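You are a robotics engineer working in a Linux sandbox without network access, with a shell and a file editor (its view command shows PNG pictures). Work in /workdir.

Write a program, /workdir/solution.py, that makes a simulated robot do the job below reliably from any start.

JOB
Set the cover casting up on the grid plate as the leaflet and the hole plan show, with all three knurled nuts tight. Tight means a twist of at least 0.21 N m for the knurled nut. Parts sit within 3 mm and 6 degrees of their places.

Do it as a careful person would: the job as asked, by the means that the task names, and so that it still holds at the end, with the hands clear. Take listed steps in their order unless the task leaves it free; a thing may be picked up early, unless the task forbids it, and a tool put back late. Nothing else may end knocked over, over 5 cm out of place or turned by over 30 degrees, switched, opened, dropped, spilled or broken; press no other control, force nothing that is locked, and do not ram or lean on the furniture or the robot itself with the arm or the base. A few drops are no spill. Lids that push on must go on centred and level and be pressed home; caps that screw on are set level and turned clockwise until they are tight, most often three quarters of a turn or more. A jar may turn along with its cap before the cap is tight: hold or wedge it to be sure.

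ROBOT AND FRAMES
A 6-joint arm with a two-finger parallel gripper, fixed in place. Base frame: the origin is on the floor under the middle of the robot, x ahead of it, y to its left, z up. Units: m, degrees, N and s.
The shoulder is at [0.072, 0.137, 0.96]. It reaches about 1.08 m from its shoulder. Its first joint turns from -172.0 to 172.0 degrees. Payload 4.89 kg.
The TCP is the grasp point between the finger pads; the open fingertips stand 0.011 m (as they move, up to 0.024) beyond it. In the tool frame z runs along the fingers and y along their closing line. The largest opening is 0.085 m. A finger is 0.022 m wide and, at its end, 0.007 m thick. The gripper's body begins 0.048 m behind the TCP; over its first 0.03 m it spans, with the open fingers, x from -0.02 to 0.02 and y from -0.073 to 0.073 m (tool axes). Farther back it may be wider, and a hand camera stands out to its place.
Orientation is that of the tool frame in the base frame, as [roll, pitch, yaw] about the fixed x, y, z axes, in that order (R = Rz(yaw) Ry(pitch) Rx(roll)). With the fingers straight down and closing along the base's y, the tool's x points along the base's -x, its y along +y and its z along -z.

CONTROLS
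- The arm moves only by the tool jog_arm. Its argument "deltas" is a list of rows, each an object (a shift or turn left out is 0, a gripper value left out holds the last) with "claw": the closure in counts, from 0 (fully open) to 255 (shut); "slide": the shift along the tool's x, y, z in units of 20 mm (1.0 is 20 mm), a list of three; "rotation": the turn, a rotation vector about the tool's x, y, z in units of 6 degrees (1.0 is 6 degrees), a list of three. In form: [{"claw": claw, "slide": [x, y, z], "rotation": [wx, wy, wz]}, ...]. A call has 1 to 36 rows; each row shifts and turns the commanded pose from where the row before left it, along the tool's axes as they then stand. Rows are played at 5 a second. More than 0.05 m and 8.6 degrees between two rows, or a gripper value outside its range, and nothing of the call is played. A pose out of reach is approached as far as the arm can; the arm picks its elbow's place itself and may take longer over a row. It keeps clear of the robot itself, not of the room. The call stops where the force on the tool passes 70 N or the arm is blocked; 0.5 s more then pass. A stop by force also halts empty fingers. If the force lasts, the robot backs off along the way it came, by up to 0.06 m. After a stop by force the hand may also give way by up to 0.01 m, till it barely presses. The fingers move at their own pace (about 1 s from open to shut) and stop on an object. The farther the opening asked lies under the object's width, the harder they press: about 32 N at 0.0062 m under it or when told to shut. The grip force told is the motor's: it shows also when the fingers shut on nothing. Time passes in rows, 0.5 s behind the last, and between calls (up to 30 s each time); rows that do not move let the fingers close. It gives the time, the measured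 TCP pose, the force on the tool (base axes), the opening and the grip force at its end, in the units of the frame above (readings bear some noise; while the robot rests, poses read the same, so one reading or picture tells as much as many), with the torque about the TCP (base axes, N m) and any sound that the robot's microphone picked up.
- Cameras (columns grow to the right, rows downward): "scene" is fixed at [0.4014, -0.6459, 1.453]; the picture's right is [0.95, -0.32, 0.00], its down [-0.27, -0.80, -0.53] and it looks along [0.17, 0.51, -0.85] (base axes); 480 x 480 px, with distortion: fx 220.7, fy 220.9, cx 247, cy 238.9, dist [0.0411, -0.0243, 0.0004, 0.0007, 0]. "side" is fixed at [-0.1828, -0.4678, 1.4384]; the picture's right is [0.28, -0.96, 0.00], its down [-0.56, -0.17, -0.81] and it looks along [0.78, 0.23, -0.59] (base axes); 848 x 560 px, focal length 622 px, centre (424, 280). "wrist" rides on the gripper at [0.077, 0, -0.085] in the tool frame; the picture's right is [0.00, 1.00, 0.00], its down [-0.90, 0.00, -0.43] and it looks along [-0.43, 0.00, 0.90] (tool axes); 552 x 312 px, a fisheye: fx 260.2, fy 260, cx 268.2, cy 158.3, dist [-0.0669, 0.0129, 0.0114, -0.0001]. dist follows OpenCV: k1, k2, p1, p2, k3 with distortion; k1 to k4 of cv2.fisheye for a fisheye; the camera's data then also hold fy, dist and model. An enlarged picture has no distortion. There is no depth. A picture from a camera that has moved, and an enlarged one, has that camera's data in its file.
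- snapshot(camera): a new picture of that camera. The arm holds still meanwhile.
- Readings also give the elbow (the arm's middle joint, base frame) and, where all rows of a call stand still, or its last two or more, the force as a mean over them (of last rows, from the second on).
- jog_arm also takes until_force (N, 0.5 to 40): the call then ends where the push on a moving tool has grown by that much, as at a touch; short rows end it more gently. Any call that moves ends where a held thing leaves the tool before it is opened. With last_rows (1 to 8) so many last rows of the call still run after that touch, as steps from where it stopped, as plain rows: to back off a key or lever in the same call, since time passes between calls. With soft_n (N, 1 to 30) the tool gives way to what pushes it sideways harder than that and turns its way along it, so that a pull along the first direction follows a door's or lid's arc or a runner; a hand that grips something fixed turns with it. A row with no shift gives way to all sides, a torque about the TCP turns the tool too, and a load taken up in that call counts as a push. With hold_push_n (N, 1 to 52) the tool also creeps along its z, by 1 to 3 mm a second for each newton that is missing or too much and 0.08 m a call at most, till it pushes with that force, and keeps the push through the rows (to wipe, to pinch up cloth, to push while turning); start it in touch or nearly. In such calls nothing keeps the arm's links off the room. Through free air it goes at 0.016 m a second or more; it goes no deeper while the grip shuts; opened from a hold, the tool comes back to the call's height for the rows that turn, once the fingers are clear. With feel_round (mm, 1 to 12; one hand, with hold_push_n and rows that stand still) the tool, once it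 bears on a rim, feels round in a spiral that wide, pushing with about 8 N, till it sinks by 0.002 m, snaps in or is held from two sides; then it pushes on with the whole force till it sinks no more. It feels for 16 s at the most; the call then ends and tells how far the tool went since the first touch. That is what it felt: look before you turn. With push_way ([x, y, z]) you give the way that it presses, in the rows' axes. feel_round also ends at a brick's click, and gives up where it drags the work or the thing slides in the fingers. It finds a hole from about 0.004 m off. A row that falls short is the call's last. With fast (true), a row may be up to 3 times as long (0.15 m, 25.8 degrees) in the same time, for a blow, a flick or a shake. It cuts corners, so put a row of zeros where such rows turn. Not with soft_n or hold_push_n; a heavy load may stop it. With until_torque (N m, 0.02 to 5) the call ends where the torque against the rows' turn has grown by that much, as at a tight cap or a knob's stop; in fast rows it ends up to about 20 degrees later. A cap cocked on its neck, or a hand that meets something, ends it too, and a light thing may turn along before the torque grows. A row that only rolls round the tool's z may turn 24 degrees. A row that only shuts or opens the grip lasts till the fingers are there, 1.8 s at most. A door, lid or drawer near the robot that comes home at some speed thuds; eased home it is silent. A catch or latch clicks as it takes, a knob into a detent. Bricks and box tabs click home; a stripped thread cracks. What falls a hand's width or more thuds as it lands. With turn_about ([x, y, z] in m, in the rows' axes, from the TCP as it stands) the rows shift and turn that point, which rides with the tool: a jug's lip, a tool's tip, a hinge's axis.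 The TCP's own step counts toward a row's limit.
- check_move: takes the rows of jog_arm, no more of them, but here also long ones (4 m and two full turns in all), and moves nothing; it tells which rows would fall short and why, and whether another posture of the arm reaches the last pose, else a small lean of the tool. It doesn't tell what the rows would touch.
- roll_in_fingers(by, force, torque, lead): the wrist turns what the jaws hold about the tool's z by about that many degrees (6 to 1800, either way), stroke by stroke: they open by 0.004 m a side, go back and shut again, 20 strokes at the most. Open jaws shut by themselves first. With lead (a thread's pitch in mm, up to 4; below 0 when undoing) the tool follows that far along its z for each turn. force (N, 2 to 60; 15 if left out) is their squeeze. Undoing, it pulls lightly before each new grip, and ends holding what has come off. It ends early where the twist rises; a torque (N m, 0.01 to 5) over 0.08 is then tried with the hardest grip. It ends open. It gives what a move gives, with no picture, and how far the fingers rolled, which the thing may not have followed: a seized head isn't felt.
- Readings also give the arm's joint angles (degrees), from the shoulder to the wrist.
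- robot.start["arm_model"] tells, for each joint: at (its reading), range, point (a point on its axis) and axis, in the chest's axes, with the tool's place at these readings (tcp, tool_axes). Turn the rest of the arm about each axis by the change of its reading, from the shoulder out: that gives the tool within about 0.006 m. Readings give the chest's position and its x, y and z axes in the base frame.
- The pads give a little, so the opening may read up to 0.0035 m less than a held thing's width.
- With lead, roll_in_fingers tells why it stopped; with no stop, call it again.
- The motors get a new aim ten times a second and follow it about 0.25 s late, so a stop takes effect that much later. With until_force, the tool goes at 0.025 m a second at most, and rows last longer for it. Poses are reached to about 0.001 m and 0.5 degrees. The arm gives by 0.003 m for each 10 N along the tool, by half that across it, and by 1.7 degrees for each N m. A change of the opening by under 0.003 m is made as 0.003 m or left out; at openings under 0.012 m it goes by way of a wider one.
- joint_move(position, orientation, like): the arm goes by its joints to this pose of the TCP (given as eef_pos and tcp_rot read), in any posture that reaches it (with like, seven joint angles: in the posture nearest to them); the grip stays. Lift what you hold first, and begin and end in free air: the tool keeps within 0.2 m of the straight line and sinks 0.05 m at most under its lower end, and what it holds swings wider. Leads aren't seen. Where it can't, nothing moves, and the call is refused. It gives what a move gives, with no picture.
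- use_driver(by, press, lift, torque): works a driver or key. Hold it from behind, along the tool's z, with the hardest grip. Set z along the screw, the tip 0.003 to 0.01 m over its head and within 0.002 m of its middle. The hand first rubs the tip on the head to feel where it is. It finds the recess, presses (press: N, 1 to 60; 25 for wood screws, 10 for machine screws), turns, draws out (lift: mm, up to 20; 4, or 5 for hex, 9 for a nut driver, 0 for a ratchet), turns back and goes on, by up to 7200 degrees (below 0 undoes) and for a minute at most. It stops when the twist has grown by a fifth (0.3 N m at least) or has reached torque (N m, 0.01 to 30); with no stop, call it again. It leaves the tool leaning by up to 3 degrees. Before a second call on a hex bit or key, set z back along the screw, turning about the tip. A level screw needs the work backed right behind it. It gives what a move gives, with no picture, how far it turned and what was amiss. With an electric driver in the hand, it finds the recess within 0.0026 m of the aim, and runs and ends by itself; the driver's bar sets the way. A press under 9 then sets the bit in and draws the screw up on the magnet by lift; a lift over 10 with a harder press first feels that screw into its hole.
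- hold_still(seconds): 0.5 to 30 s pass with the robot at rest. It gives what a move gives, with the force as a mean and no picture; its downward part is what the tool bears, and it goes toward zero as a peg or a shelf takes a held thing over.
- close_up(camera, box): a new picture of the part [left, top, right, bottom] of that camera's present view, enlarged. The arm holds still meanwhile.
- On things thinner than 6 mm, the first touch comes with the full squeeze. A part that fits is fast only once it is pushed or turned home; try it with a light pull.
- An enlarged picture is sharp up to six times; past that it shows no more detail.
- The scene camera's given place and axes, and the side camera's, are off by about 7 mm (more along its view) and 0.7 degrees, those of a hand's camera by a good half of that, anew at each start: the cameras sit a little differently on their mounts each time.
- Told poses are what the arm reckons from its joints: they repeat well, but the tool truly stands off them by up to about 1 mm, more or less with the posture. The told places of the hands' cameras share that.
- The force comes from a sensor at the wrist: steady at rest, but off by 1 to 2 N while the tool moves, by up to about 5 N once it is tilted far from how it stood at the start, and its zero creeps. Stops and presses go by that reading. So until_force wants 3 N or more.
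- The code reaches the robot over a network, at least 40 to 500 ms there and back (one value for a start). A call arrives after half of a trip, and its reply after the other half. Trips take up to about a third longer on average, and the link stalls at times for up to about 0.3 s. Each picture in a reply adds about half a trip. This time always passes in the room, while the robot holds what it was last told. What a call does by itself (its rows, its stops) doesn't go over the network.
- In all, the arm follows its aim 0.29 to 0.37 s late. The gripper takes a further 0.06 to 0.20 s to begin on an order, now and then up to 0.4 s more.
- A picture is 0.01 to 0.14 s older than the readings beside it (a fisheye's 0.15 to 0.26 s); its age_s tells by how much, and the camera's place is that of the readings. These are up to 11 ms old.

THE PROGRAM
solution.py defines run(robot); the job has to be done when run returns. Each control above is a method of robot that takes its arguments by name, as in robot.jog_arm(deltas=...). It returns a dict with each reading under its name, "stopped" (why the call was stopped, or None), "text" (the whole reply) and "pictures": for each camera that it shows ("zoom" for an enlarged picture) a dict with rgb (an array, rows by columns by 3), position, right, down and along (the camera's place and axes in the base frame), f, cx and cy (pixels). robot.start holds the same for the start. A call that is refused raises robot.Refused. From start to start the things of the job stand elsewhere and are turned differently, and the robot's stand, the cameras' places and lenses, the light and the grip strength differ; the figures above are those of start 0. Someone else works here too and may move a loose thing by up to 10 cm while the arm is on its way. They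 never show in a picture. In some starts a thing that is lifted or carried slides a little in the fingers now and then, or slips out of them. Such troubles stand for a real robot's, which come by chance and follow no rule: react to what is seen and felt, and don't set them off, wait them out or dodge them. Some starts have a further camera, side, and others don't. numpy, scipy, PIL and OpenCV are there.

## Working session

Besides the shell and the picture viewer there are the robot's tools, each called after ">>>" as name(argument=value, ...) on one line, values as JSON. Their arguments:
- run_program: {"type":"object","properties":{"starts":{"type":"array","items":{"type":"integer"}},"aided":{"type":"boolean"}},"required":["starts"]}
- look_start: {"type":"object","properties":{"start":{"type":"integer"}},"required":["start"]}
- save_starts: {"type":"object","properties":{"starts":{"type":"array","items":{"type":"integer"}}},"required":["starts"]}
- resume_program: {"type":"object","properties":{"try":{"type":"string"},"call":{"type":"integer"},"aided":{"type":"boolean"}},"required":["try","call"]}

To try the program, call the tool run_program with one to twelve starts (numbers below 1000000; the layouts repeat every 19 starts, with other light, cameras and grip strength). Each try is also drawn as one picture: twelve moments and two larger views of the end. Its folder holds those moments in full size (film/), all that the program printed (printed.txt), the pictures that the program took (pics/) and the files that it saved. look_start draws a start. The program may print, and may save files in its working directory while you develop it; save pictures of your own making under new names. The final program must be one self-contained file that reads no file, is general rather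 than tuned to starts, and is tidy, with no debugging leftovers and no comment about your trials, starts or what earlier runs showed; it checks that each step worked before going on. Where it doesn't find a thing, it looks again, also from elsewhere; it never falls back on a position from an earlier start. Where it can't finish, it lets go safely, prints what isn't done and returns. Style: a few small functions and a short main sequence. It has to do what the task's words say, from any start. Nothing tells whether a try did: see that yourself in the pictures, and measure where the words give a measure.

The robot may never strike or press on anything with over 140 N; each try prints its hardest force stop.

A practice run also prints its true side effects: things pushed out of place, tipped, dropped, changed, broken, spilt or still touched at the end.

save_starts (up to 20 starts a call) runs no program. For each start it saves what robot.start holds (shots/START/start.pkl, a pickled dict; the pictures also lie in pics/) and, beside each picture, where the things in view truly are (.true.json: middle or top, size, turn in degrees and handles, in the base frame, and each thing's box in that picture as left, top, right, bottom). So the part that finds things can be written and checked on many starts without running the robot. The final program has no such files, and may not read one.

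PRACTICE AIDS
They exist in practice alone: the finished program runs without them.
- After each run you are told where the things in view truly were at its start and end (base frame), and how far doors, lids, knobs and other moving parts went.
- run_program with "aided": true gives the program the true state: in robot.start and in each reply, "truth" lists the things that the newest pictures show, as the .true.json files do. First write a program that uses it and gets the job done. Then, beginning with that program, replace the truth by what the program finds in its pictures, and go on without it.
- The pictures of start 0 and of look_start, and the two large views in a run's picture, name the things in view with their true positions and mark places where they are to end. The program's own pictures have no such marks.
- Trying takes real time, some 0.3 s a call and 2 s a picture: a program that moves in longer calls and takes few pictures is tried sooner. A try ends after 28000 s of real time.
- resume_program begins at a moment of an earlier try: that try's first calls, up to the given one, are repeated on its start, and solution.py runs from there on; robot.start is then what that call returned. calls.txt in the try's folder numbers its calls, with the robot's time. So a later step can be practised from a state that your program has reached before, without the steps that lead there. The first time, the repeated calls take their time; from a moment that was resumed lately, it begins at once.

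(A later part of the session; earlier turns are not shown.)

```bash
cd /workdir/dev; cat p4_view.py p5_fit.py p6_plate.py
```

```text
# ---------------------------------------------------------------- pictures

class View:
    """An undistorted picture of the wrist camera, with the place it was taken from."""

    def __init__(self, picture, eye):
        self.raw, self.eye, self.f = picture["rgb"], eye, picture["f"]
        self.centre = np.array([picture["cx"], picture["cy"]]) - 0.5
        self.told = camera_pose(picture)
        self.hand, self.opening = self.told @ inverse(eye.mount), eye.arm.opening

    @property
    def pose(self):
        return self.told @ self.eye.correction

    def project(self, points, pose=None):
        pose = self.pose if pose is None else pose
        local = (points - pose[:3, 3]) @ pose[:3, :3]
        return self.f * local[..., :2] / np.maximum(local[..., 2:], 0.01) + self.centre

    def at_height(self, pixels, height):
        """Where the rays of the pixels meet a level plane."""
        flat = (np.asarray(pixels, float) - self.centre) / self.f
        rays = np.concatenate([flat, np.ones_like(flat[..., :1])], -1) @ self.pose[:3, :3].T
        return self.pose[:3, 3] + rays * (height - self.pose[2, 3]) / np.minimum(rays[..., 2:], -0.02)

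    def pixel_size(self, point):
        return max((point - self.pose[:3, 3]) @ self.pose[:3, 2], 0.05) / self.f

    def has_near(self, point, radius):
        """Whether the picture may show anything within that radius of the point."""
        half = np.array(self.raw.shape[1::-1]) / 2
        return (abs(self.project(point) - half) < half + radius / self.pixel_size(point)).all()

    def shows(self, points, against_hand=False):
        """Which points are in the picture, not hidden, and (if so asked) not seen against the hand."""
        pixels = self.project(points)
        shown = ((pixels > 3) & (pixels < np.array(self.raw.shape[1::-1]) - 4)).all(-1)
        hand = self.hand, hand_boxes(self.opening)[:-1], np.inf if against_hand else 0.98
        for pose, boxes, share in [hand] + [(thing.pose, thing.shape.core, 1) for thing in self.eye.screens]:
            origin = (self.pose[:3, 3] - pose[:3, 3]) @ pose[:3, :3]
            cuts = (boxes - origin) / ((points - self.pose[:3, 3]) @ pose[:3, :3] + 1e-9)[:, None, None]
            enter, leave = cuts.min(-2).max(-1), cuts.max(-2).min(-1)
            shown &= ~((enter < leave) & (enter > 0) & (enter < share)).any(-1)
        return shown

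    def cover(self, pieces, margin=1):
        """A mask of the pixels that these convex pieces take."""
        mask = np.zeros(self.raw.shape[:2], np.uint8)
        for piece in pieces:
            cv2.fillConvexPoly(mask, cv2.convexHull(np.round(self.project(piece)).astype(np.int32)), 1)
        return cv2.dilate(mask, np.ones((2 * margin + 1,) * 2, np.uint8)).astype(np.float32)

    @cached_property
    def clear(self):
        """1 where the picture shows the room, 0 where it shows the hand."""
        boxes = hand_boxes(self.opening)[:9]
        return 1 - self.cover([apply(self.hand, list(product(*box.T))) for box in boxes], 3)

    @cached_property
    def rgb(self):
        return cv2.GaussianBlur(self.raw.astype(np.float32), None, 0.7) * self.eye.balance

    @cached_property
    def grey(self):
        return self.rgb.mean(2)

    @cached_property
    def colours(self):
        """For each colour of the job's things, how much each pixel looks like it (0 to 1)."""
        red, green, blue = np.log(self.rgb + 10).transpose(2, 0, 1)
        warm, gold, cold = red - green, green - blue, blue - red
        neutral = ramp(abs(cold), 0.27, 0.13) * ramp(abs(gold - warm), 0.25, 0.15)
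        wood = ramp(abs(cold + 0.36), 0.2, 0.13) * ramp(abs(gold - warm), 0.18, 0.1) * ramp(self.grey, 35, 50)
        plenty = (wood > 0.5).mean() > 0.08
        level = np.median(self.grey[wood > 0.5]) if plenty else 0.5 * np.percentile(self.grey, 80)
        bright = ramp(self.grey / level, 0.95, 1.25)
        black = ramp(self.grey / level, 0.5, 0.3) * ramp(abs(gold - warm), 0.25, 0.15) * ramp(cold, 0.27, 0.13)
        return {"wood": wood, "pale": neutral * bright, "dark": np.maximum(neutral * (1 - bright), black),
                "brass": ramp(gold - warm, 0.1, 0.26) * ramp(-cold, 0.05, 0.2), "red": ramp(warm - gold, 0.2, 0.5),
                "blue": ramp(cold, -0.05, 0.25) * ramp(-warm, 0.0, 0.14),
                "navy": ramp(cold, 0.05, 0.25) * ramp(-warm, 0.25, 0.15)}


def ramp(values, none, full):
    return np.clip((values - none) / (full - none), 0, 1)


def camera_pose(picture):
    axes = np.column_stack([picture["right"], picture["down"], picture["along"]])
    return frame(Rotation.from_matrix(axes).as_matrix(), picture["position"])


def sample(image, pixels, outside=0.0):
    """The image's values at an array of pixel places."""
    flat = np.clip(pixels, -9, 9999).reshape(-1, 2).astype(np.float32)
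    padded = np.concatenate([flat, np.zeros((-len(flat) % 512, 2), np.float32)]).reshape(-1, 512, 2)
    values = cv2.remap(image, padded, None, cv2.INTER_LINEAR, borderValue=(outside,) * 4)
    return values.reshape(-1, *image.shape[2:])[:len(flat)].reshape(pixels.shape[:-1] + image.shape[2:])


class Eye:
    """The wrist camera: how it sits on the hand, and enlarged pictures of places in the room."""

    def __init__(self, arm):
        self.arm, self.lens = arm, arm.robot.start["pictures"]["wrist"]
        self.mount = inverse(arm.pose) @ camera_pose(self.lens)
        self.correction = np.eye(4)
        self.balance = np.ones(3, np.float32)
        self.screens = []   # known things that hide others

    def shoot(self, point, radius):
        """A picture of about that radius round the point."""
        local = apply(inverse(self.arm.pose @ self.mount), point)
        off_axis = np.radians(angle(local, UP))
        spread = off_axis * (1 + self.lens["dist"][0] * off_axis ** 2)
        middle = self.lens["f"] * spread * unit(local[:2]) + [self.lens["cx"], self.lens["cy"]]
        half = self.lens["f"] * np.arctan(radius / np.linalg.norm(local)) * 0.95
        size = np.array(self.lens["rgb"].shape[1::-1])
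        low, high = np.clip(middle - half, 0, size - 40), np.clip(middle + half, 40, size)
        reply = self.arm.robot.close_up(camera="wrist", box=[int(edge) for edge in (*low, *high)])
        return View(reply["pictures"]["zoom"], self)

    def aimed(self, point, distance, attitude):
        """The tool pose of that attitude which has the point on the camera's axis."""
        seen = apply(attitude @ self.mount, [0, 0, distance]) - attitude[:3, 3]
        return frame(attitude[:3, :3], point - seen)


# ---------------------------------------------------------------- fitting shapes to pictures

SIDE, HOLE, FACE = range(3)   # the sorts of edge


def rim(points, view, spacing):
    """Evenly spread points of a convex piece's outline, their outward normals in the picture, and its polygon."""
    pixels = view.project(points)
    order = cv2.convexHull(pixels.astype(np.float32), returnPoints=False).ravel()
    order = np.append(order, order[0])
    sides = np.diff(pixels[order], axis=0)
    walked = np.append(0, np.cumsum(np.linalg.norm(sides, axis=1)))
    stops = np.linspace(0, walked[-1], int(np.clip(walked[-1] / spacing, 12, 150)), endpoint=False) + 1e-6
    normals = unit(sides)[:, ::-1] * [1, -1]
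    spread = np.column_stack([np.interp(stops, walked, axis) for axis in points[order].T])
    side = np.clip(np.searchsorted(walked, stops) - 1, 0, len(sides) - 1)
    return spread, normals[side], (normals, (normals * pixels[order[:-1]]).sum(1))


def outline(shape, pose, view, spacing=1.5 * MM):
    """The edges of a shape: points, their normals in the picture, and their sorts."""
    size = view.pixel_size(apply(pose, shape.middle))
    spacing = max(spacing / size, 2)
    pieces = [apply(pose, piece) for piece in shape.pieces + shape.blinds]
    if shape.shiny:
        pieces = [piece[piece[:, 2] > piece[:, 2].max() - 0.4 * np.ptp(piece[:, 2])] for piece in pieces]
    solids = [rim(piece, view, spacing) for piece in pieces]
    found = [(np.zeros((0, 3)), np.zeros((0, 2)), np.zeros(0, int))]
    for (points, normals, _), sort in zip(solids, [SIDE] * len(shape.pieces) + [FACE] * len(shape.blinds)):
        probes = view.project(points) + normals * (0.5 + 0.5 * MM / size)
        free = np.ones(len(points), bool)
        for _, _, polygon in solids:
            free &= (probes @ polygon[0].T > polygon[1]).any(1)
        found.append((points[free], normals[free], np.full(free.sum(), sort)))
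    for circle, sort in zip(shape.holes + shape.rims, [HOLE] * len(shape.holes) + [FACE] * len(shape.rims)):
        if angle(np.sign(circle[1, 1] - circle[0, 1]) * pose[:3, 2], view.pose[:3, 3] - pose[:3, 3]) < 70:
            points, normals, _ = rim(apply(pose, circle), view, spacing)
            found.append((points, -normals, np.full(len(points), sort)))
    return [np.concatenate(column) for column in zip(*found)]


@dataclass
class Edges:
    """Points of a shape (in its own frame) and the picture's edges that were found for them."""
    view: View
    points: np.ndarray
    normals: np.ndarray
    pixels: np.ndarray
    sorts: np.ndarray
    pixel_size: float
    sought: int

    def misses(self, pose, camera=None, swell=np.zeros(3)):
        """How far off the edges are, in units of their noise, if each sort is seen swollen by so many mm."""
        gaps = self.view.project(apply(pose, self.points), camera) - self.pixels
        noise = 0.35 * self.pixel_size / MM + 0.1
        return ((gaps * self.normals).sum(1) * self.pixel_size / MM + swell[self.sorts]) / noise


def find_edges(shape, pose, view, search):
    """Looks across the outline for the step from the shape's colour to something else."""
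    points, normals, sorts = outline(shape, pose, view)
    shown = view.shows(points, against_hand=shape.colour == "dark")
    points, normals, sorts = points[shown], normals[shown], sorts[shown, None]
    size = view.pixel_size(apply(pose, shape.middle))
    reach, gap = int(search / size + 2.5), int(max(1.1 * MM / size, 2))
    pixels = view.project(points)
    if len(points) == 0:
        return Edges(view, points, normals, pixels, sorts[:, 0], size, 0)
    lines = pixels[:, None] + np.arange(-reach - gap, reach + gap + 1)[:, None] * normals[:, None]
    rgb, like = sample(view.rgb, lines), sample(view.colours[shape.colour], lines)
    step = (rgb[:, :-2] - rgb[:, 2:])[:, gap - 1:gap + 2 * reach]
    into_hole = np.maximum(step.mean(2), 0) * np.sqrt(3)
    plausible = {"pale": 0.4, "dark": 0.4 * (step.mean(2) < 0)}.get(shape.colour, 0)
    trust = np.clip(2 * (like[:, :-2 * gap] - like[:, 2 * gap:]), plausible * like[:, :-2 * gap], 1)
    strength = np.where(sorts == HOLE, into_hole, np.linalg.norm(step, axis=2) * np.where(sorts == SIDE, trust, 1))
    strength *= np.exp(-0.5 * (np.arange(-reach, reach + 1) / reach) ** 2)
    best = strength[:, 1:-1].argmax(1) + 1
    before, peak, after = (strength[np.arange(len(best)), best + k] for k in (-1, 0, 1))
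    good = (peak > 5) & (peak >= before) & (peak >= after)
    offset = best - reach + 0.5 * (after - before) / np.maximum(2 * peak - before - after, 1e-6)
    return Edges(view, apply(inverse(pose), points[good]), normals[good], (pixels + offset[:, None] * normals)[good],
                 sorts[good, 0], size, len(points))


def robust_step(misses, step, slack, spread, worth=40):
    """The step that explains the edges best, with outliers set aside and slack as its prior."""
    for _ in range(4):
        errors = misses(step)
        slopes = np.column_stack([(misses(step + 0.01 * axis) - errors) / 0.01 for axis in np.eye(len(step))])
        weights = min(1, worth / max(len(errors), 1)) / (1 + (errors / spread) ** 2)
        normal = slopes.T @ (slopes * weights[:, None]) + np.diag(1 / slack ** 2)
        step = step - np.linalg.solve(normal, slopes.T @ (errors * weights) + step / slack ** 2)
    return step


def fit(shape, pose, views, slack, search=4 * MM, axes=np.eye(4)):
    """Refines a pose; slack is how far it may be off (mm, degrees) along and about the given axes,
    and, if it goes on, by how much the three sorts of edge may be seen swollen.

    Returns the pose and the share of its outline that the pictures bear out.
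    """
    views = [view for view in views if view.has_near(apply(pose, shape.middle), shape.radius)] or views[:1]
    pivot = frame(axes[:3, :3], apply(pose, shape.middle))
    rest = inverse(pivot) @ pose
    step, slack = np.zeros(len(slack)), np.array(slack, float)
    for reach, spread in ((search, 8), (search * 0.7, 5), (search * 0.4, 3), (1 * MM, 1.5), (0.7 * MM, 1.5)):
        edges = [find_edges(shape, pivot @ nudge(step) @ rest, view, reach) for view in views]

        def misses(trial):
            moved = pivot @ nudge(trial) @ rest
            return np.concatenate([edge.misses(moved, swell=np.append(trial[6:], [0, 0, 0])) for edge in edges])

        step = robust_step(misses, step, slack, spread)
    return pivot @ nudge(step) @ rest, (abs(misses(step)) < 3).sum() / max(sum(edge.sought for edge in edges), 20)


def match(shape, pose, views, images, cell, span):
    """Slides a shape over a level grid of places; gives the best likeness (0 to 1) and its pose."""
    steps = np.arange(-span, span + 1) * cell
    offsets = np.array([(x, y, 0) for x in steps for y in steps])
    contrast, seen, full = np.zeros(len(offsets)), np.zeros(len(offsets)), 1
    for view, like in zip(views, images):
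        if not view.has_near(apply(pose, shape.middle), shape.radius + span * cell):
            continue
        points, normals, sorts = outline(shape, pose, view, spacing=shape.radius / 6)
        points = points[sorts == SIDE]
        normals = normals[sorts == SIDE] * cell / view.pixel_size(apply(pose, shape.middle))
        if len(points) == 0 or not view.shows(np.vstack([points + corner for corner in offsets[[0, span, -1]]])).any():
            continue
        pixels = view.project(points + offsets[:, None])
        clear = sample(view.clear, pixels)
        for depth in (0.75, 2):
            inside, outside = sample(like, pixels - depth * normals), sample(like, pixels + depth * normals)
            contrast += (clear * (inside - outside)).sum(1) / 2
        seen, full = seen + clear.sum(1), max(full, len(points))
    scores = contrast / np.maximum(seen, 0.7 * full)
    return scores.max(), shift(*offsets[scores.argmax()]) @ pose


# ---------------------------------------------------------------- the plate, and the camera's seat on the hand

USUAL_BENCH = 0.74


def level_grid(centre, cell, columns, rows):
    """A grid of points in the xy plane of a pose."""
    xs, ys = (np.arange(-count, count + 1) * cell for count in (columns, rows))
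    return apply(centre, np.stack(np.broadcast_arrays(xs[None], ys[:, None], 0.0), -1))


def dark_spots(view, height):
    """The places of hole-sized dark spots on a level plane."""
    plane = level_grid(shift(*view.at_height(view.centre, height)), 2 * MM, 300, 300)
    flat = sample(view.grey, view.project(plane))
    around = cv2.medianBlur(np.minimum(flat, 255).astype(np.uint8), 13) + np.float32(8)
    darkness = 1 - cv2.GaussianBlur(flat, None, 1.2) / around
    return plane[(darkness == cv2.dilate(darkness, np.ones((9, 9)))) & (darkness > 0.25) & (around > 70)]


def plate_in(view):
    """The rough pose of the grid plate, or of the plate turned about, if the view shows its holes."""
    spots = dark_spots(view, USUAL_BENCH + PLATE_HEIGHT)
    tree, pattern = cKDTree(spots), np.array([hole.mean(0) for hole in SHAPES["plate"].holes])
    best, most = None, 22
    for a, b in tree.query_pairs(2.3 * PITCH * MM):
        for way in (spots[b] - spots[a], spots[a] - spots[b]):
            scale = np.linalg.norm(way) / (2 * PITCH * MM)
            if scale < 0.85:
                continue
            middle, origin = (spots[a] + spots[b]) / 2, view.pose[:3, 3]
            gaps, _ = tree.query(apply(shift(*middle) @ turn(z=heading(way)), pattern * scale))
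            count = np.exp(-(gaps / 0.008) ** 2).sum()
            if count > most:
                best, most = shift(*origin + (middle - origin) / scale) @ turn(z=heading(way)), count
    return best


def plate_fitted(view):
    """The pose of the plate from one close view; the studs tell which way round it lies."""
    rough = plate_in(view)
    if rough is None:
        return None
    fits = [fit(SHAPES["plate"], rough @ turn(z=half), [view], (5, 5, 10, 0.5, 0.5, 3), 5 * MM) for half in (0, 180)]
    pose, quality = max(fits, key=lambda result: result[1])
    return pose if quality > 0.6 else None


def find_plate(arm, eye):
    """Looks round from above until the plate is seen, then from close by."""
    base = arm.posture(arm.pose)[0]
    for radius, bearing in product((0.5, 0.65), sorted([base, -80, -45, -10, 25, 60], key=lambda b: abs(b - base))):
        outward = shift(*arm.shoulder[:2]) @ turn(z=bearing)
        pose = outward @ shift(radius, arm.side_step, USUAL_BENCH + 0.38) @ fingers_down(0)
        arm.move(pose)
        rough = plate_in(eye.shoot(apply(pose @ eye.mount, [0, 0, 0.5]), 0.45))
        if rough is not None:
            ahead = rough[:3, 1] * np.sign(rough[:3, 1] @ (rough[:3, 3] - arm.shoulder))
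            arm.move(arm.within_reach(eye.aimed(rough[:3, 3], 0.33, fingers_down(heading(ahead)))))
            plate = plate_fitted(eye.shoot(rough[:3, 3], 0.18))
            if plate is not None:
                return plate
    raise Trouble("the grid plate was not found")


def solve_mount(eye, plate, views):
    """Finds the camera's true seat and the plate's pose from views of its holes."""
    step, slack = np.zeros(12), np.array([9, 9, 9, 0.1, 0.1, 3] + [4, 4, 4, 0.5, 0.5, 0.5])
    plate = shift(*plate[:3, 3]) @ turn(z=heading(plate[:3, 0]))
    own = [fit(SHAPES["plate"], plate, [view], (9, 9, 9, 0.5, 0.5, 1), 6 * MM)[0] for view in views]
    edges = [find_edges(SHAPES["plate"], pose, view, 1 * MM) for pose, view in zip(own, views)]

    def misses(trial):
        return np.concatenate([edge.misses(plate @ nudge(trial), edge.view.told @ nudge(trial[6:])) for edge in edges])

    for spread in (30, 5, 2):
        step = robust_step(misses, step, slack, spread, worth=2000)
    if np.median(abs(misses(step))) > 1.5:
        raise Trouble("the views of the plate do not agree")
    eye.correction = nudge(step[6:])
    return plate @ nudge(step)


def set_white(eye, view, plate):
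    """Takes the bare plate for grey."""
    colours = sample(view.raw.astype(np.float32), view.project(level_grid(plate, 5 * MM, 26, 18))).reshape(-1, 3)
    colours = colours[(colours.min(1) > 90) & (colours.max(1) < 248)]
    if len(colours) > 50:
        eye.balance = np.median(colours.mean(1, keepdims=True) / colours, axis=0)
```

```bash
cd /workdir/dev; cat p8_grips.py; cat tail.py; cat data.py
```

```text
# ---------------------------------------------------------------- choosing grips

PLAY = 7 * MM                # how much wider than a part the fingers open
DRAGS = (24 * MM, 44 * MM)   # how far a hemmed-in part may be slid
WAY_DOWN = (2, 4, 30, 110, 9, 15, 22, 40, 52, 66, 85)   # heights over a grip at which the hand's room is checked, in mm
PEG_BODIES = {"button": (20, 32), "dowel": (18, 28), "heel": (18, 42), "ball": (18, 26)}   # width and top, in mm
RINGS = {"nut": (29, 11, 2.5, -3), "washer": (24, 3.5, 1.2, -4.5)}   # width, middle, and the place of a slanted grip


@dataclass
class Grip:
    pose: np.ndarray   # of the tool, in the part's frame
    width: float
    cost: float


def pinch(place, yaw, lean, width, cost=0.0, beyond=(0, 0, 0)):
    """A grip with the middle of the fingertips' edge at that place, or beyond it along the tool's axes (mm)."""
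    pose = place @ fingers_down(yaw) @ turn(y=lean) @ shift(*np.multiply(beyond, MM)) @ shift(z=-tip_depth(width * MM))
    return Grip(pose, width * MM, cost + abs(lean) / 20)


def over(lowest, lean, x=0):
    """The place for a pinch whose leaning fingertips reach down to that height (mm)."""
    return shift(x * MM, 0, (lowest + 11 * np.sin(np.radians(abs(lean)))) * MM)


def slanted_grips(kind):
    """The grips by which a round part can be taken lying and set down upright."""
    if kind in RINGS:
        width, _, lowest, back = RINGS[kind]
        return [pinch(over(lowest, lean, np.sign(lean) * back), 0, lean, width)
                for lean in (-45, 45, -38, 38, -55, 55, -15, -25)]
    width, top = PEG_BODIES[kind]
    return [pinch(over(max(top - 24, 14), lean, np.sign(lean) * back), 0, lean, width)
            for size, back in ((35, 2.5), (45, 1), (55, 0)) for lean in (-size, size)]


def upright_grips(kind):
    """The grips by which a part can be set in its place."""
    if kind in PEGS:
        width, top = PEG_BODIES[kind]
        lows = {15: 0.5, max(top - 20, 15): 0, max(top - 8, 15): 1.5 if top < 40 else 0.5}
        return [pinch(over(low, lean), 0, lean, width, cost)
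                for low, cost in lows.items() for lean in (0, -12, 12, -24, 24)
                if over(low, lean)[2, 3] < (top - 5) * MM] + slanted_grips(kind)
    if kind == "clamp":
        return [pinch(over(2, lean, x), yaw, lean, 22, abs(x) / 20)
                for x, yaw, lean in product((0, -15, 12, -30), (0, 180), (0, -15, 15, -25))]
    if kind == "casting":
        return [pinch(over(14, lean), yaw, lean, 40) for yaw, lean in product((45, 225), (0, -15, 15, -25))]
    return [pinch(over(6, 0), 0, 0, 29)] if kind == "nut" else [pinch(over(1.8, 0), 0, 0, 24)]


def lying_grips(kind):
    """The grips from above on a round part that lies on its side: across it, or by its two ends."""
    width, *places = RINGS[kind][:2] if kind in RINGS else (PEG_BODIES[kind][0], PEG_BODIES[kind][1] - 4, 19, 14)
    length = SHAPES[kind].corners[:, 2].max() / MM
    slants = [(0, 6)] + [(lean, 3) for lean in (0, -20, 20, -35, 35, -50, 50)]
    across = [pinch(shift(z=along * MM) @ turn(y=-90), yaw, lean, width, 6 - bite, (lean / 10, 0, bite))
              for along, yaw, (lean, bite) in product(places, (0, 180), slants)]
    bites = (6, 0), (3, 0), (3, -6), (3, 6)
    endwise = [pinch(shift(z=length / 2 * MM) @ turn(y=-90) @ shift(y=side * MM, z=-bite * MM) @ turn(y=tilt),
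                     yaw, 0, length, 7 - bite + (abs(side) + abs(tilt)) / 4)
               for side, yaw, (bite, tilt) in product((0, -4, 4, -6.5, 6.5), (90, 270), bites)]
    return across + endwise


def clamp_grips():
    """Grips on a clamp that rests on any of its long faces; the most slanted ones can stand it on its heel."""
    faces = [(shift(z=6 * MM) @ turn(x=over_by) @ shift(z=-height / 2 * MM), 34 - height)
             for over_by, height in ((0, 12), (90, 22), (180, 12), (270, 22))]
    slants = (0, 0), (180, 0), (0, -25), (180, -25), (0, 45), (180, -45)
    return [pinch(face @ over(1.5 + abs(roll) * 0.38, lean, x) @ turn(x=roll), yaw, lean, width,
                  abs(x + 12) / 12 + abs(roll) / 4)
            for (face, width), x, (yaw, lean), roll in product(faces, (-12, 0, -26, -42, 22), slants, (0, -10, 10))]


@cache
def all_grips(kind):
    """The grips by which a part can be moved or turned over, however it lies."""
    grips = upright_grips(kind) + (clamp_grips() if kind == "clamp" else slanted_grips(kind) if kind in RINGS else [])
    if kind in ("button", "nut"):
        mirror = shift(z=(18 if kind == "nut" else 44) * MM) @ turn(y=180)
        grips += [Grip(mirror @ grip.pose, grip.width, grip.cost) for grip in grips]
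    return grips + (lying_grips(kind) if kind in ROUND else [])


def tool_poses(kind, pose, grip):
    """The poses of that grip on a part with the fingers level and well down; a round part is taken from any side."""
    tools = (pose @ turn(z=spin) @ grip.pose for spin in (range(0, 360, 15) if kind in ROUND else [0]))
    return [tool for tool in tools if abs(tool[2, 1]) < 0.2 and tool[2, 2] < -0.5]


class Room:
    """How near the hand comes to what stands on the bench."""

    def __init__(self, arm, bench, without=None):
        self.arm, self.floor, self.failures, self.margin = arm, bench.height, bench.failures, bench.margin
        points = np.vstack([thing.skin for thing in bench.besides(without)])
        self.points = points[np.argsort(points[:, 2])]
        self.tree = cKDTree(self.points)

    def clearance(self, pose, opening, enough=8 * MM):
        """The least gap, counted up to enough; the bulk of the hand is given a wider berth than the fingers."""
        if not self.arm.reaches(pose):
            return -1.0
        least = min(enough, self.tree.query(self.arm.posture(pose)[2])[0].min() - 0.085)
        near = self.points[np.sort(self.tree.query_ball_point(apply(pose, [0, 0, -0.07]), 0.15)).astype(int)]
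        local = apply(inverse(pose), near)
        for low, high in hand_boxes(opening):
            berth, lowest = 4 * MM * (high[2] < 0), apply(pose, list(product(*zip(low, high))))[:, 2].min()
            above = local[np.searchsorted(near[:, 2], lowest - enough - berth):]
            gaps = np.linalg.norm(np.maximum(np.maximum(low - above, above - high), 0), axis=1)
            least = min(least, gaps.min(initial=1) - berth, lowest - self.floor - berth)
            if least < self.margin:
                break
        return least

    def tightness(self, tool, width, bearable):
        """The cost of the narrowest gap on the hand's way down to a grip; infinite if it is not bearable."""
        cost, sunk = 0, tool @ shift(z=tip_depth(width) - tip_depth(width + PLAY))
        for pose in [sunk] + [raised(tool, height * MM) for height in WAY_DOWN]:
            gap = self.clearance(pose, width + PLAY) if cost < bearable else 0
            if gap <= self.margin:
                return np.inf
            cost = max(cost, 6 * MM / gap - 0.75)
        return cost

    def best_spin(self, kind, pose, grip):
        """The least costly tool pose for that grip on a part, and its cost."""
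        best = np.inf, None
        for tool in filter(self.arm.reaches, tool_poses(kind, pose, grip)):
            failures = sum(alike(tool, failed, 0.01, 25) for failed in self.failures)
            cost = abs(self.arm.posture(tool)[1]) / 150 + 3 * failures
            cost += self.tightness(tool, grip.width, best[0] - cost)
            if cost < best[0]:
                best = cost, tool
        return best


@dataclass
class Plan:
    thing: Thing
    grip: Grip
    take: np.ndarray   # the tool's poses
    put: np.ndarray
    cost: float


def plan_move(arm, bench, thing, goal, grips, origin=None):
    """The best grip that leaves room for the hand both at the thing and at its goal, or None."""
    if not has_room(Thing(thing.kind, goal), [other for other in bench.loose() if other is not thing]):
        return None
    room, best = Room(arm, bench, without=thing), None
    for grip in sorted(grips, key=lambda grip: grip.cost):
        if best and best.cost <= grip.cost + 0.5:
            break
        take_cost, take = room.best_spin(thing.kind, thing.pose if origin is None else origin, grip)
        put_cost, put = room.best_spin(thing.kind, goal, grip) if take is not None else (0, None)
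        if put is not None and (best is None or grip.cost + take_cost + put_cost < best.cost):
            best = Plan(thing, grip, take, put, grip.cost + take_cost + put_cost)
    return best


def plan_shift(arm, bench, thing, stance, goal=None, origin=None):
    """A plan to set a thing down in that stance on an open spot, from which it can go on to its goal if it has one."""
    kind, room, onward = thing.kind, Room(arm, bench, without=thing), righted(thing.kind, stance)
    grips = [grip for grip in all_grips(kind) if tool_poses(kind, STANCES[stance], grip)
             and room.best_spin(kind, thing.pose if origin is None else origin, grip)[1] is not None]
    for spot in bench.open_spots(thing, stance) if grips else []:
        plan = plan_move(arm, bench, thing, spot, grips, origin)
        if plan and (goal is None or (plan_move(arm, bench, thing, goal, upright_grips(kind), spot) if onward is None
                                      else plan_shift(arm, bench, thing, onward, None, spot))):
            return plan
    return None


def presses_on(thing):
    """Poses of the shut fingers on a part's top, the surest first: upright on its middle, then aside and leaning."""
    top = thing.skin[thing.skin[:, 2] > thing.skin[:, 2].max() - 1.5 * MM]
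    ends = [top[(top @ turn(z=yaw)[:3, 0]).argmax()] for yaw in range(0, 360, 60)]
    spots = [top.mean(0)] + [0.3 * top.mean(0) + 0.7 * point for point in ends]
    return [shift(*spot) @ fingers_down(yaw) @ turn(y=lean) @ shift(x=aside * MM, z=-tip_depth(0))
            for lean, aside, spot, yaw in product((0, 15, -15, 28, -28), (0, 7, -7), spots, range(0, 360, 15))]


def plan_drag(arm, bench, thing):
    """For a part too hemmed in to grip: where to press the shut fingers on it, and the slide that frees it best."""
    room, options = Room(arm, bench, without=thing), []

    def clear(press, moves):
        return all(room.clearance(move @ press, 0) > room.margin for move in moves)

    presses = [press for press in presses_on(thing) if clear(press, [shift(z=z * MM) for z in (0, 15, 35, 70)])]
    would_roll = thing.kind in ROUND and thing.stance == TIPPED
    bearings = heading(thing.pose[:3, 2]) + np.arange(0, 360, 180 if would_roll else 45)
    for bearing, length in product(bearings, DRAGS) if presses else []:
        slides = [shift(*turn(z=bearing)[:3, 0] * share * length) for share in (0.25, 0.5, 0.75, 1)]
        path = [Thing(thing.kind, slide @ thing.pose) for slide in slides]
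        if all(has_room(stage, bench.besides(thing)) for stage in path) and bench.is_over_top(path[-1].middle):
            surest = list(islice((press for press in presses if clear(press, slides)), 12))
            costs = (grip.cost + room.best_spin(thing.kind, path[-1].pose, grip)[0] for grip in all_grips(thing.kind))
            if surest and (cost := min(costs)) < np.inf:
                options.append((cost, max(surest, key=lambda press: room.clearance(press, 0)), slides[-1]))
    return min(options, key=lambda option: option[0])[1:] if options else None


def ways_round(arm, bench, kind, goal):
    """For a part that no grip brings to its goal: tries to turn it over, to lay it handily, or to move a neighbour."""
    for wanted in bench.wanted(kind):
        if wanted.upset:
            yield plan_shift(arm, bench, wanted, righted(kind, wanted.stance), goal)
        yield plan_shift(arm, bench, wanted, wanted.stance, goal)
    places = [thing.middle for thing in bench.wanted(kind)] + [goal[:3, 3]]
    others = [thing for thing in bench.loose() if thing not in bench.wanted(kind)]
    gaps = {thing: cKDTree(thing.skin).query(places)[0].min() for thing in others}
    for neighbour in sorted(others, key=gaps.get):
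        if gaps[neighbour] < 0.08:
            yield plan_shift(arm, bench, neighbour, neighbour.stance)


# ======== development wrapper
import pickle, sys, time, traceback
exec(open("/workdir/dev/viz.py").read())
LOG = open("log.txt", "w", buffering=1)
def say(*a): print(*a, file=LOG)
class Rec:
    def __init__(s, robot): s.robot=robot; s.start=robot.start; s.Refused=robot.Refused; s.n=0; s.last=robot.start; s.pics=[]
    def __getattr__(s, name):
        def call(**k):
            r=getattr(s.robot,name)(**k); s.n+=1
            if name=="close_up":
                z=r["pictures"]["zoom"]; z["n"]=s.n; s.pics.append((s.n,z,s.last.get("gripper_width"))); return r
            if name=="check_move": return r
            s.last=r
            if name=="roll_in_fingers" and "fingers rolled" not in r:
                say("NO KEY",list(r)); r["fingers rolled"]=float(r["text"].split("fingers rolled:")[1].split()[0])
            o={a:b for a,b in k.items() if a!="deltas"}
            say(f"  #{s.n} t={r['t']:.0f} {name} rows={len(k.get('deltas',[]))} {o if o else ''} pos={r['eef_pos']} F={r['wrist_force']} T={r['torque']} w={r['gripper_width']} g={r['grip_force']} stop={r['stopped']}")
            if name!="jog_arm" or "feel_round" in k or "sound" in r["text"].lower(): say("     ",[l for l in r["text"].split("\n") if l.split(":")[0] not in ("t","eef_pos","tcp_rot","wrist_force","mean force","torque","gripper_width","grip_force","joint angles","elbow","chest position","chest axes")])
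            return r
        return call
_fit=fit; _View=View.__init__
def _init(self,picture,eye): _View(self,picture,eye); self.n=picture.get("n",0); self.drawn=[]
View.__init__=_init
def fit(shape,pose,views,slack,search=4*MM,axes=np.eye(4)):
    p,q=_fit(shape,pose,views,slack,search,axes)
    if QUIET: return p,q
    if len(views)==1 and JOB and JOB[0].bench is not None and len(JOB[0].bench.things)>1:
        v=views[0]; kind=next((k for k,x in SHAPES.items() if x is shape),"plate"); A=axes[:3,:3]
        d=(apply(p,shape.middle)-apply(pose,shape.middle))@A*1000; r=rotation_vector(p@inverse(pose))@A
        say(f"  fit #{v.n} {kind} q={q:.2f} d={d.round(1)} r={r.round(1)}")
        FITS.append((v.n,kind,pose,slack,search,axes,p,q,STAGE[0],[(t.kind,t.pose,t.loose) for t in JOB[0].bench.things]))
        v.drawn.append((shape,p)); cv2.imwrite(f"fit{v.n:03d}.jpg",draw(v,v.drawn))
    return p,q
FITS=[]; QUIET=[]; STAGE=[""]
_held=fit_held
def fit_held(kind,pose,v,pitches):
    QUIET.append(1); p,q=_held(kind,pose,v,pitches); QUIET.pop(); shape=SHAPES[kind]; A=v.hand[:3,:3]
    d=(apply(p,shape.middle)-apply(pose,shape.middle))@A*1000; r=rotation_vector(p@inverse(pose))@A
    say(f"  fit #{v.n} {kind} q={q:.2f} d={d.round(1)} r={r.round(1)}")
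    FITS.append((v.n,kind,pose,None,None,v.hand,p,q,STAGE[0],[(t.kind,t.pose,t.loose) for t in JOB[0].bench.things]))
    v.drawn.append((shape,p))
    return p,q
_cand=Bench.candidates
def _candidate(self,kind,seed,views,images):
    QUIET.append(1); r=_cand(self,kind,seed,views,images); QUIET.pop()
    if len(views)==1: say("  rivals",[(int(t.stance),round(float(q),2)) for t,q in r])
    return r
Bench.candidates=_candidate
JOB=[]; _job=Job.__init__
def _jinit(self,robot): _job(self,robot); JOB.append(self)
Job.__init__=_jinit
def _trace(cls,name,show):
    f=getattr(cls,name)
    def g(self,*a,**k):
        say(name,show(self,*a,**k)); STAGE[0]=name
        try: return f(self,*a,**k)
        except Trouble as e: say("  TROUBLE in",name,":",e); raise
        except Exception: say("  Error in",name,":",traceback.format_exc()); raise
    setattr(cls,name,g)
def _rel(p): return np.round(apply(inverse(JOB[0].bench.plate),p)*1000)
_trace(Job,"pick",lambda s,p,*a,**k:f"{p.thing.kind} at {_rel(p.thing.middle)} cost {p.cost:.1f} lean {angle(p.take[:3,2],-UP):.0f}/{angle(p.put[:3,2],-UP):.0f}")
_trace(Job,"line_up",lambda s,p,*a,**k:f"to {_rel((p.put@inverse(p.grip.pose))[:3,3])}")
_trace(Job,"seat",lambda s,h,*a,**k:f"home {h[:3,3].round(4)}")
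_trace(Job,"screw_down",lambda s,h,*a,**k:f"home {h[:3,3].round(4)}")
_trace(Job,"put_down",lambda s,h,*a,**k:f"at {_rel(h[:3,3])}")
_trace(Job,"drag_free",lambda s,*a,**k:f"{a}")
_trace(Job,"is_home",lambda s,*a,**k:"")
_trace(Job,"free_hand",lambda s,*a,**k:"")
_trace(Job,"install",lambda s,p,a:f"======== {p.kind} {_rel(p.middle)} attempt {a}")
_trace(Job,"get_bearings",lambda s,a:f"======== attempt {a}")
_print=print
def print(*a,**k):
    _print(*a,**k)
    if "file" not in k: _print("PRINT",*a,file=LOG)
_match=match
def match(shape,pose,views,images,cell,span):
    sc,p=_match(shape,pose,views,images,cell,span)
    if len(views)==1 and not QUIET: say(f"  match {sc:.2f} d={((p-pose)[:2,3]*1000).round()}")
    return sc,p
_stock=Bench.take_stock
def _take(self,views,*a,**k):
    _stock(self,views,*a,**k)
    say("stock:"," ".join(f"{t.kind}{_rel(t.middle)[:2]}{['','L','HEAD','LEFT','RIGHT'][t.stance]}" for t in self.things if t.loose or t.kind in FURNITURE))
    tile([draw(v,[(t.kind,t.pose) for t in self.things]) for v in views],3,f"stock{views[0].n:03d}.jpg")
Bench.take_stock=_take
_run=run
def AFTER(job): pass
def run(robot):
    rec=Rec(robot)
    try: _run(rec); AFTER(JOB[0])
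    except Exception: say(traceback.format_exc()); print(traceback.format_exc()[-600:])
    j=JOB[0]
    pickle.dump(dict(pics=rec.pics,fits=FITS,start={k:v for k,v in robot.start.items() if k!="pictures"},wrist=robot.start["pictures"]["wrist"],
        correction=j.eye.correction,balance=j.eye.balance,things=[(t.kind,t.pose,t.loose) for t in j.bench.things] if j.bench else None),open("log.pkl","wb"))
import pickle, json, types, glob
for f in sorted(glob.glob("/workdir/dev/p[0-9]_*.py")):
    exec(compile(open(f).read(),f,"exec"))
Thing.tilt=property(lambda t:[0,90,180,90,90][t.stance])
STARTS=[0,1,2,3,5,8,13,15,18]
def load(s,run="006"):
    d=pickle.load(open(f"/workdir/runs/{run}_start{s}/log.pkl","rb"))
    st=dict(d["start"]); st["pictures"]={"wrist":d["wrist"]}
    arm=Arm(types.SimpleNamespace(start=st)); eye=Eye(arm)
    return d,arm,eye
def truth(s): return json.load(open(f"/workdir/shots/{s%19}/pics/000_side.true.json"))["things"]
exec(open("/workdir/dev/viz.py").read())
def prepared(s):
    d,arm,eye=load(s)
    cal=[View(z,eye) for z in d['log'] if z['tag']=='cal']
    wide=[View(z,eye) for z in d['log'] if z['tag']=='wide']
    p=plate_fitted(cal[0]); p=solve_mount(eye,p,cal); p=solve_mount(eye,p,cal+wide[1:4]); set_white(eye,cal[0],p)
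    eye.cal=cal
    return arm,eye,p,wide
def setup(s,run):
    d,arm,eye=load(s,run); eye.correction=d["correction"]; eye.balance=d["balance"]
    b=Bench(d["things"][0][1],eye)
    def view(n):
        _,z,w=next(p for p in d["pics"] if p[0]==n); v=View(z,eye); v.opening=w if w is not None else 0.085; v.n=n; return v
    return d,arm,eye,b,view
def stock_views(d,s,run,k=0):
    first=sorted(int(f[-7:-4]) for f in glob.glob(f"/workdir/runs/{run}_start{s}/stock*.jpg"))[k]
    ns=[p[0] for p in d["pics"] if p[0]>=first]; out=[ns[0]]
    for n in ns[1:]:
        z=next(p[1] for p in d["pics"] if p[0]==n)
        if z["position"][2]<1.05: break
        out.append(n)
    return out
```

```bash
cd /workdir; rm -rf dev_030; cp -r dev dev_030; cp solution.py dev_030/solution_final.py; grep -c "open(" solution.py
```

```text
0
```

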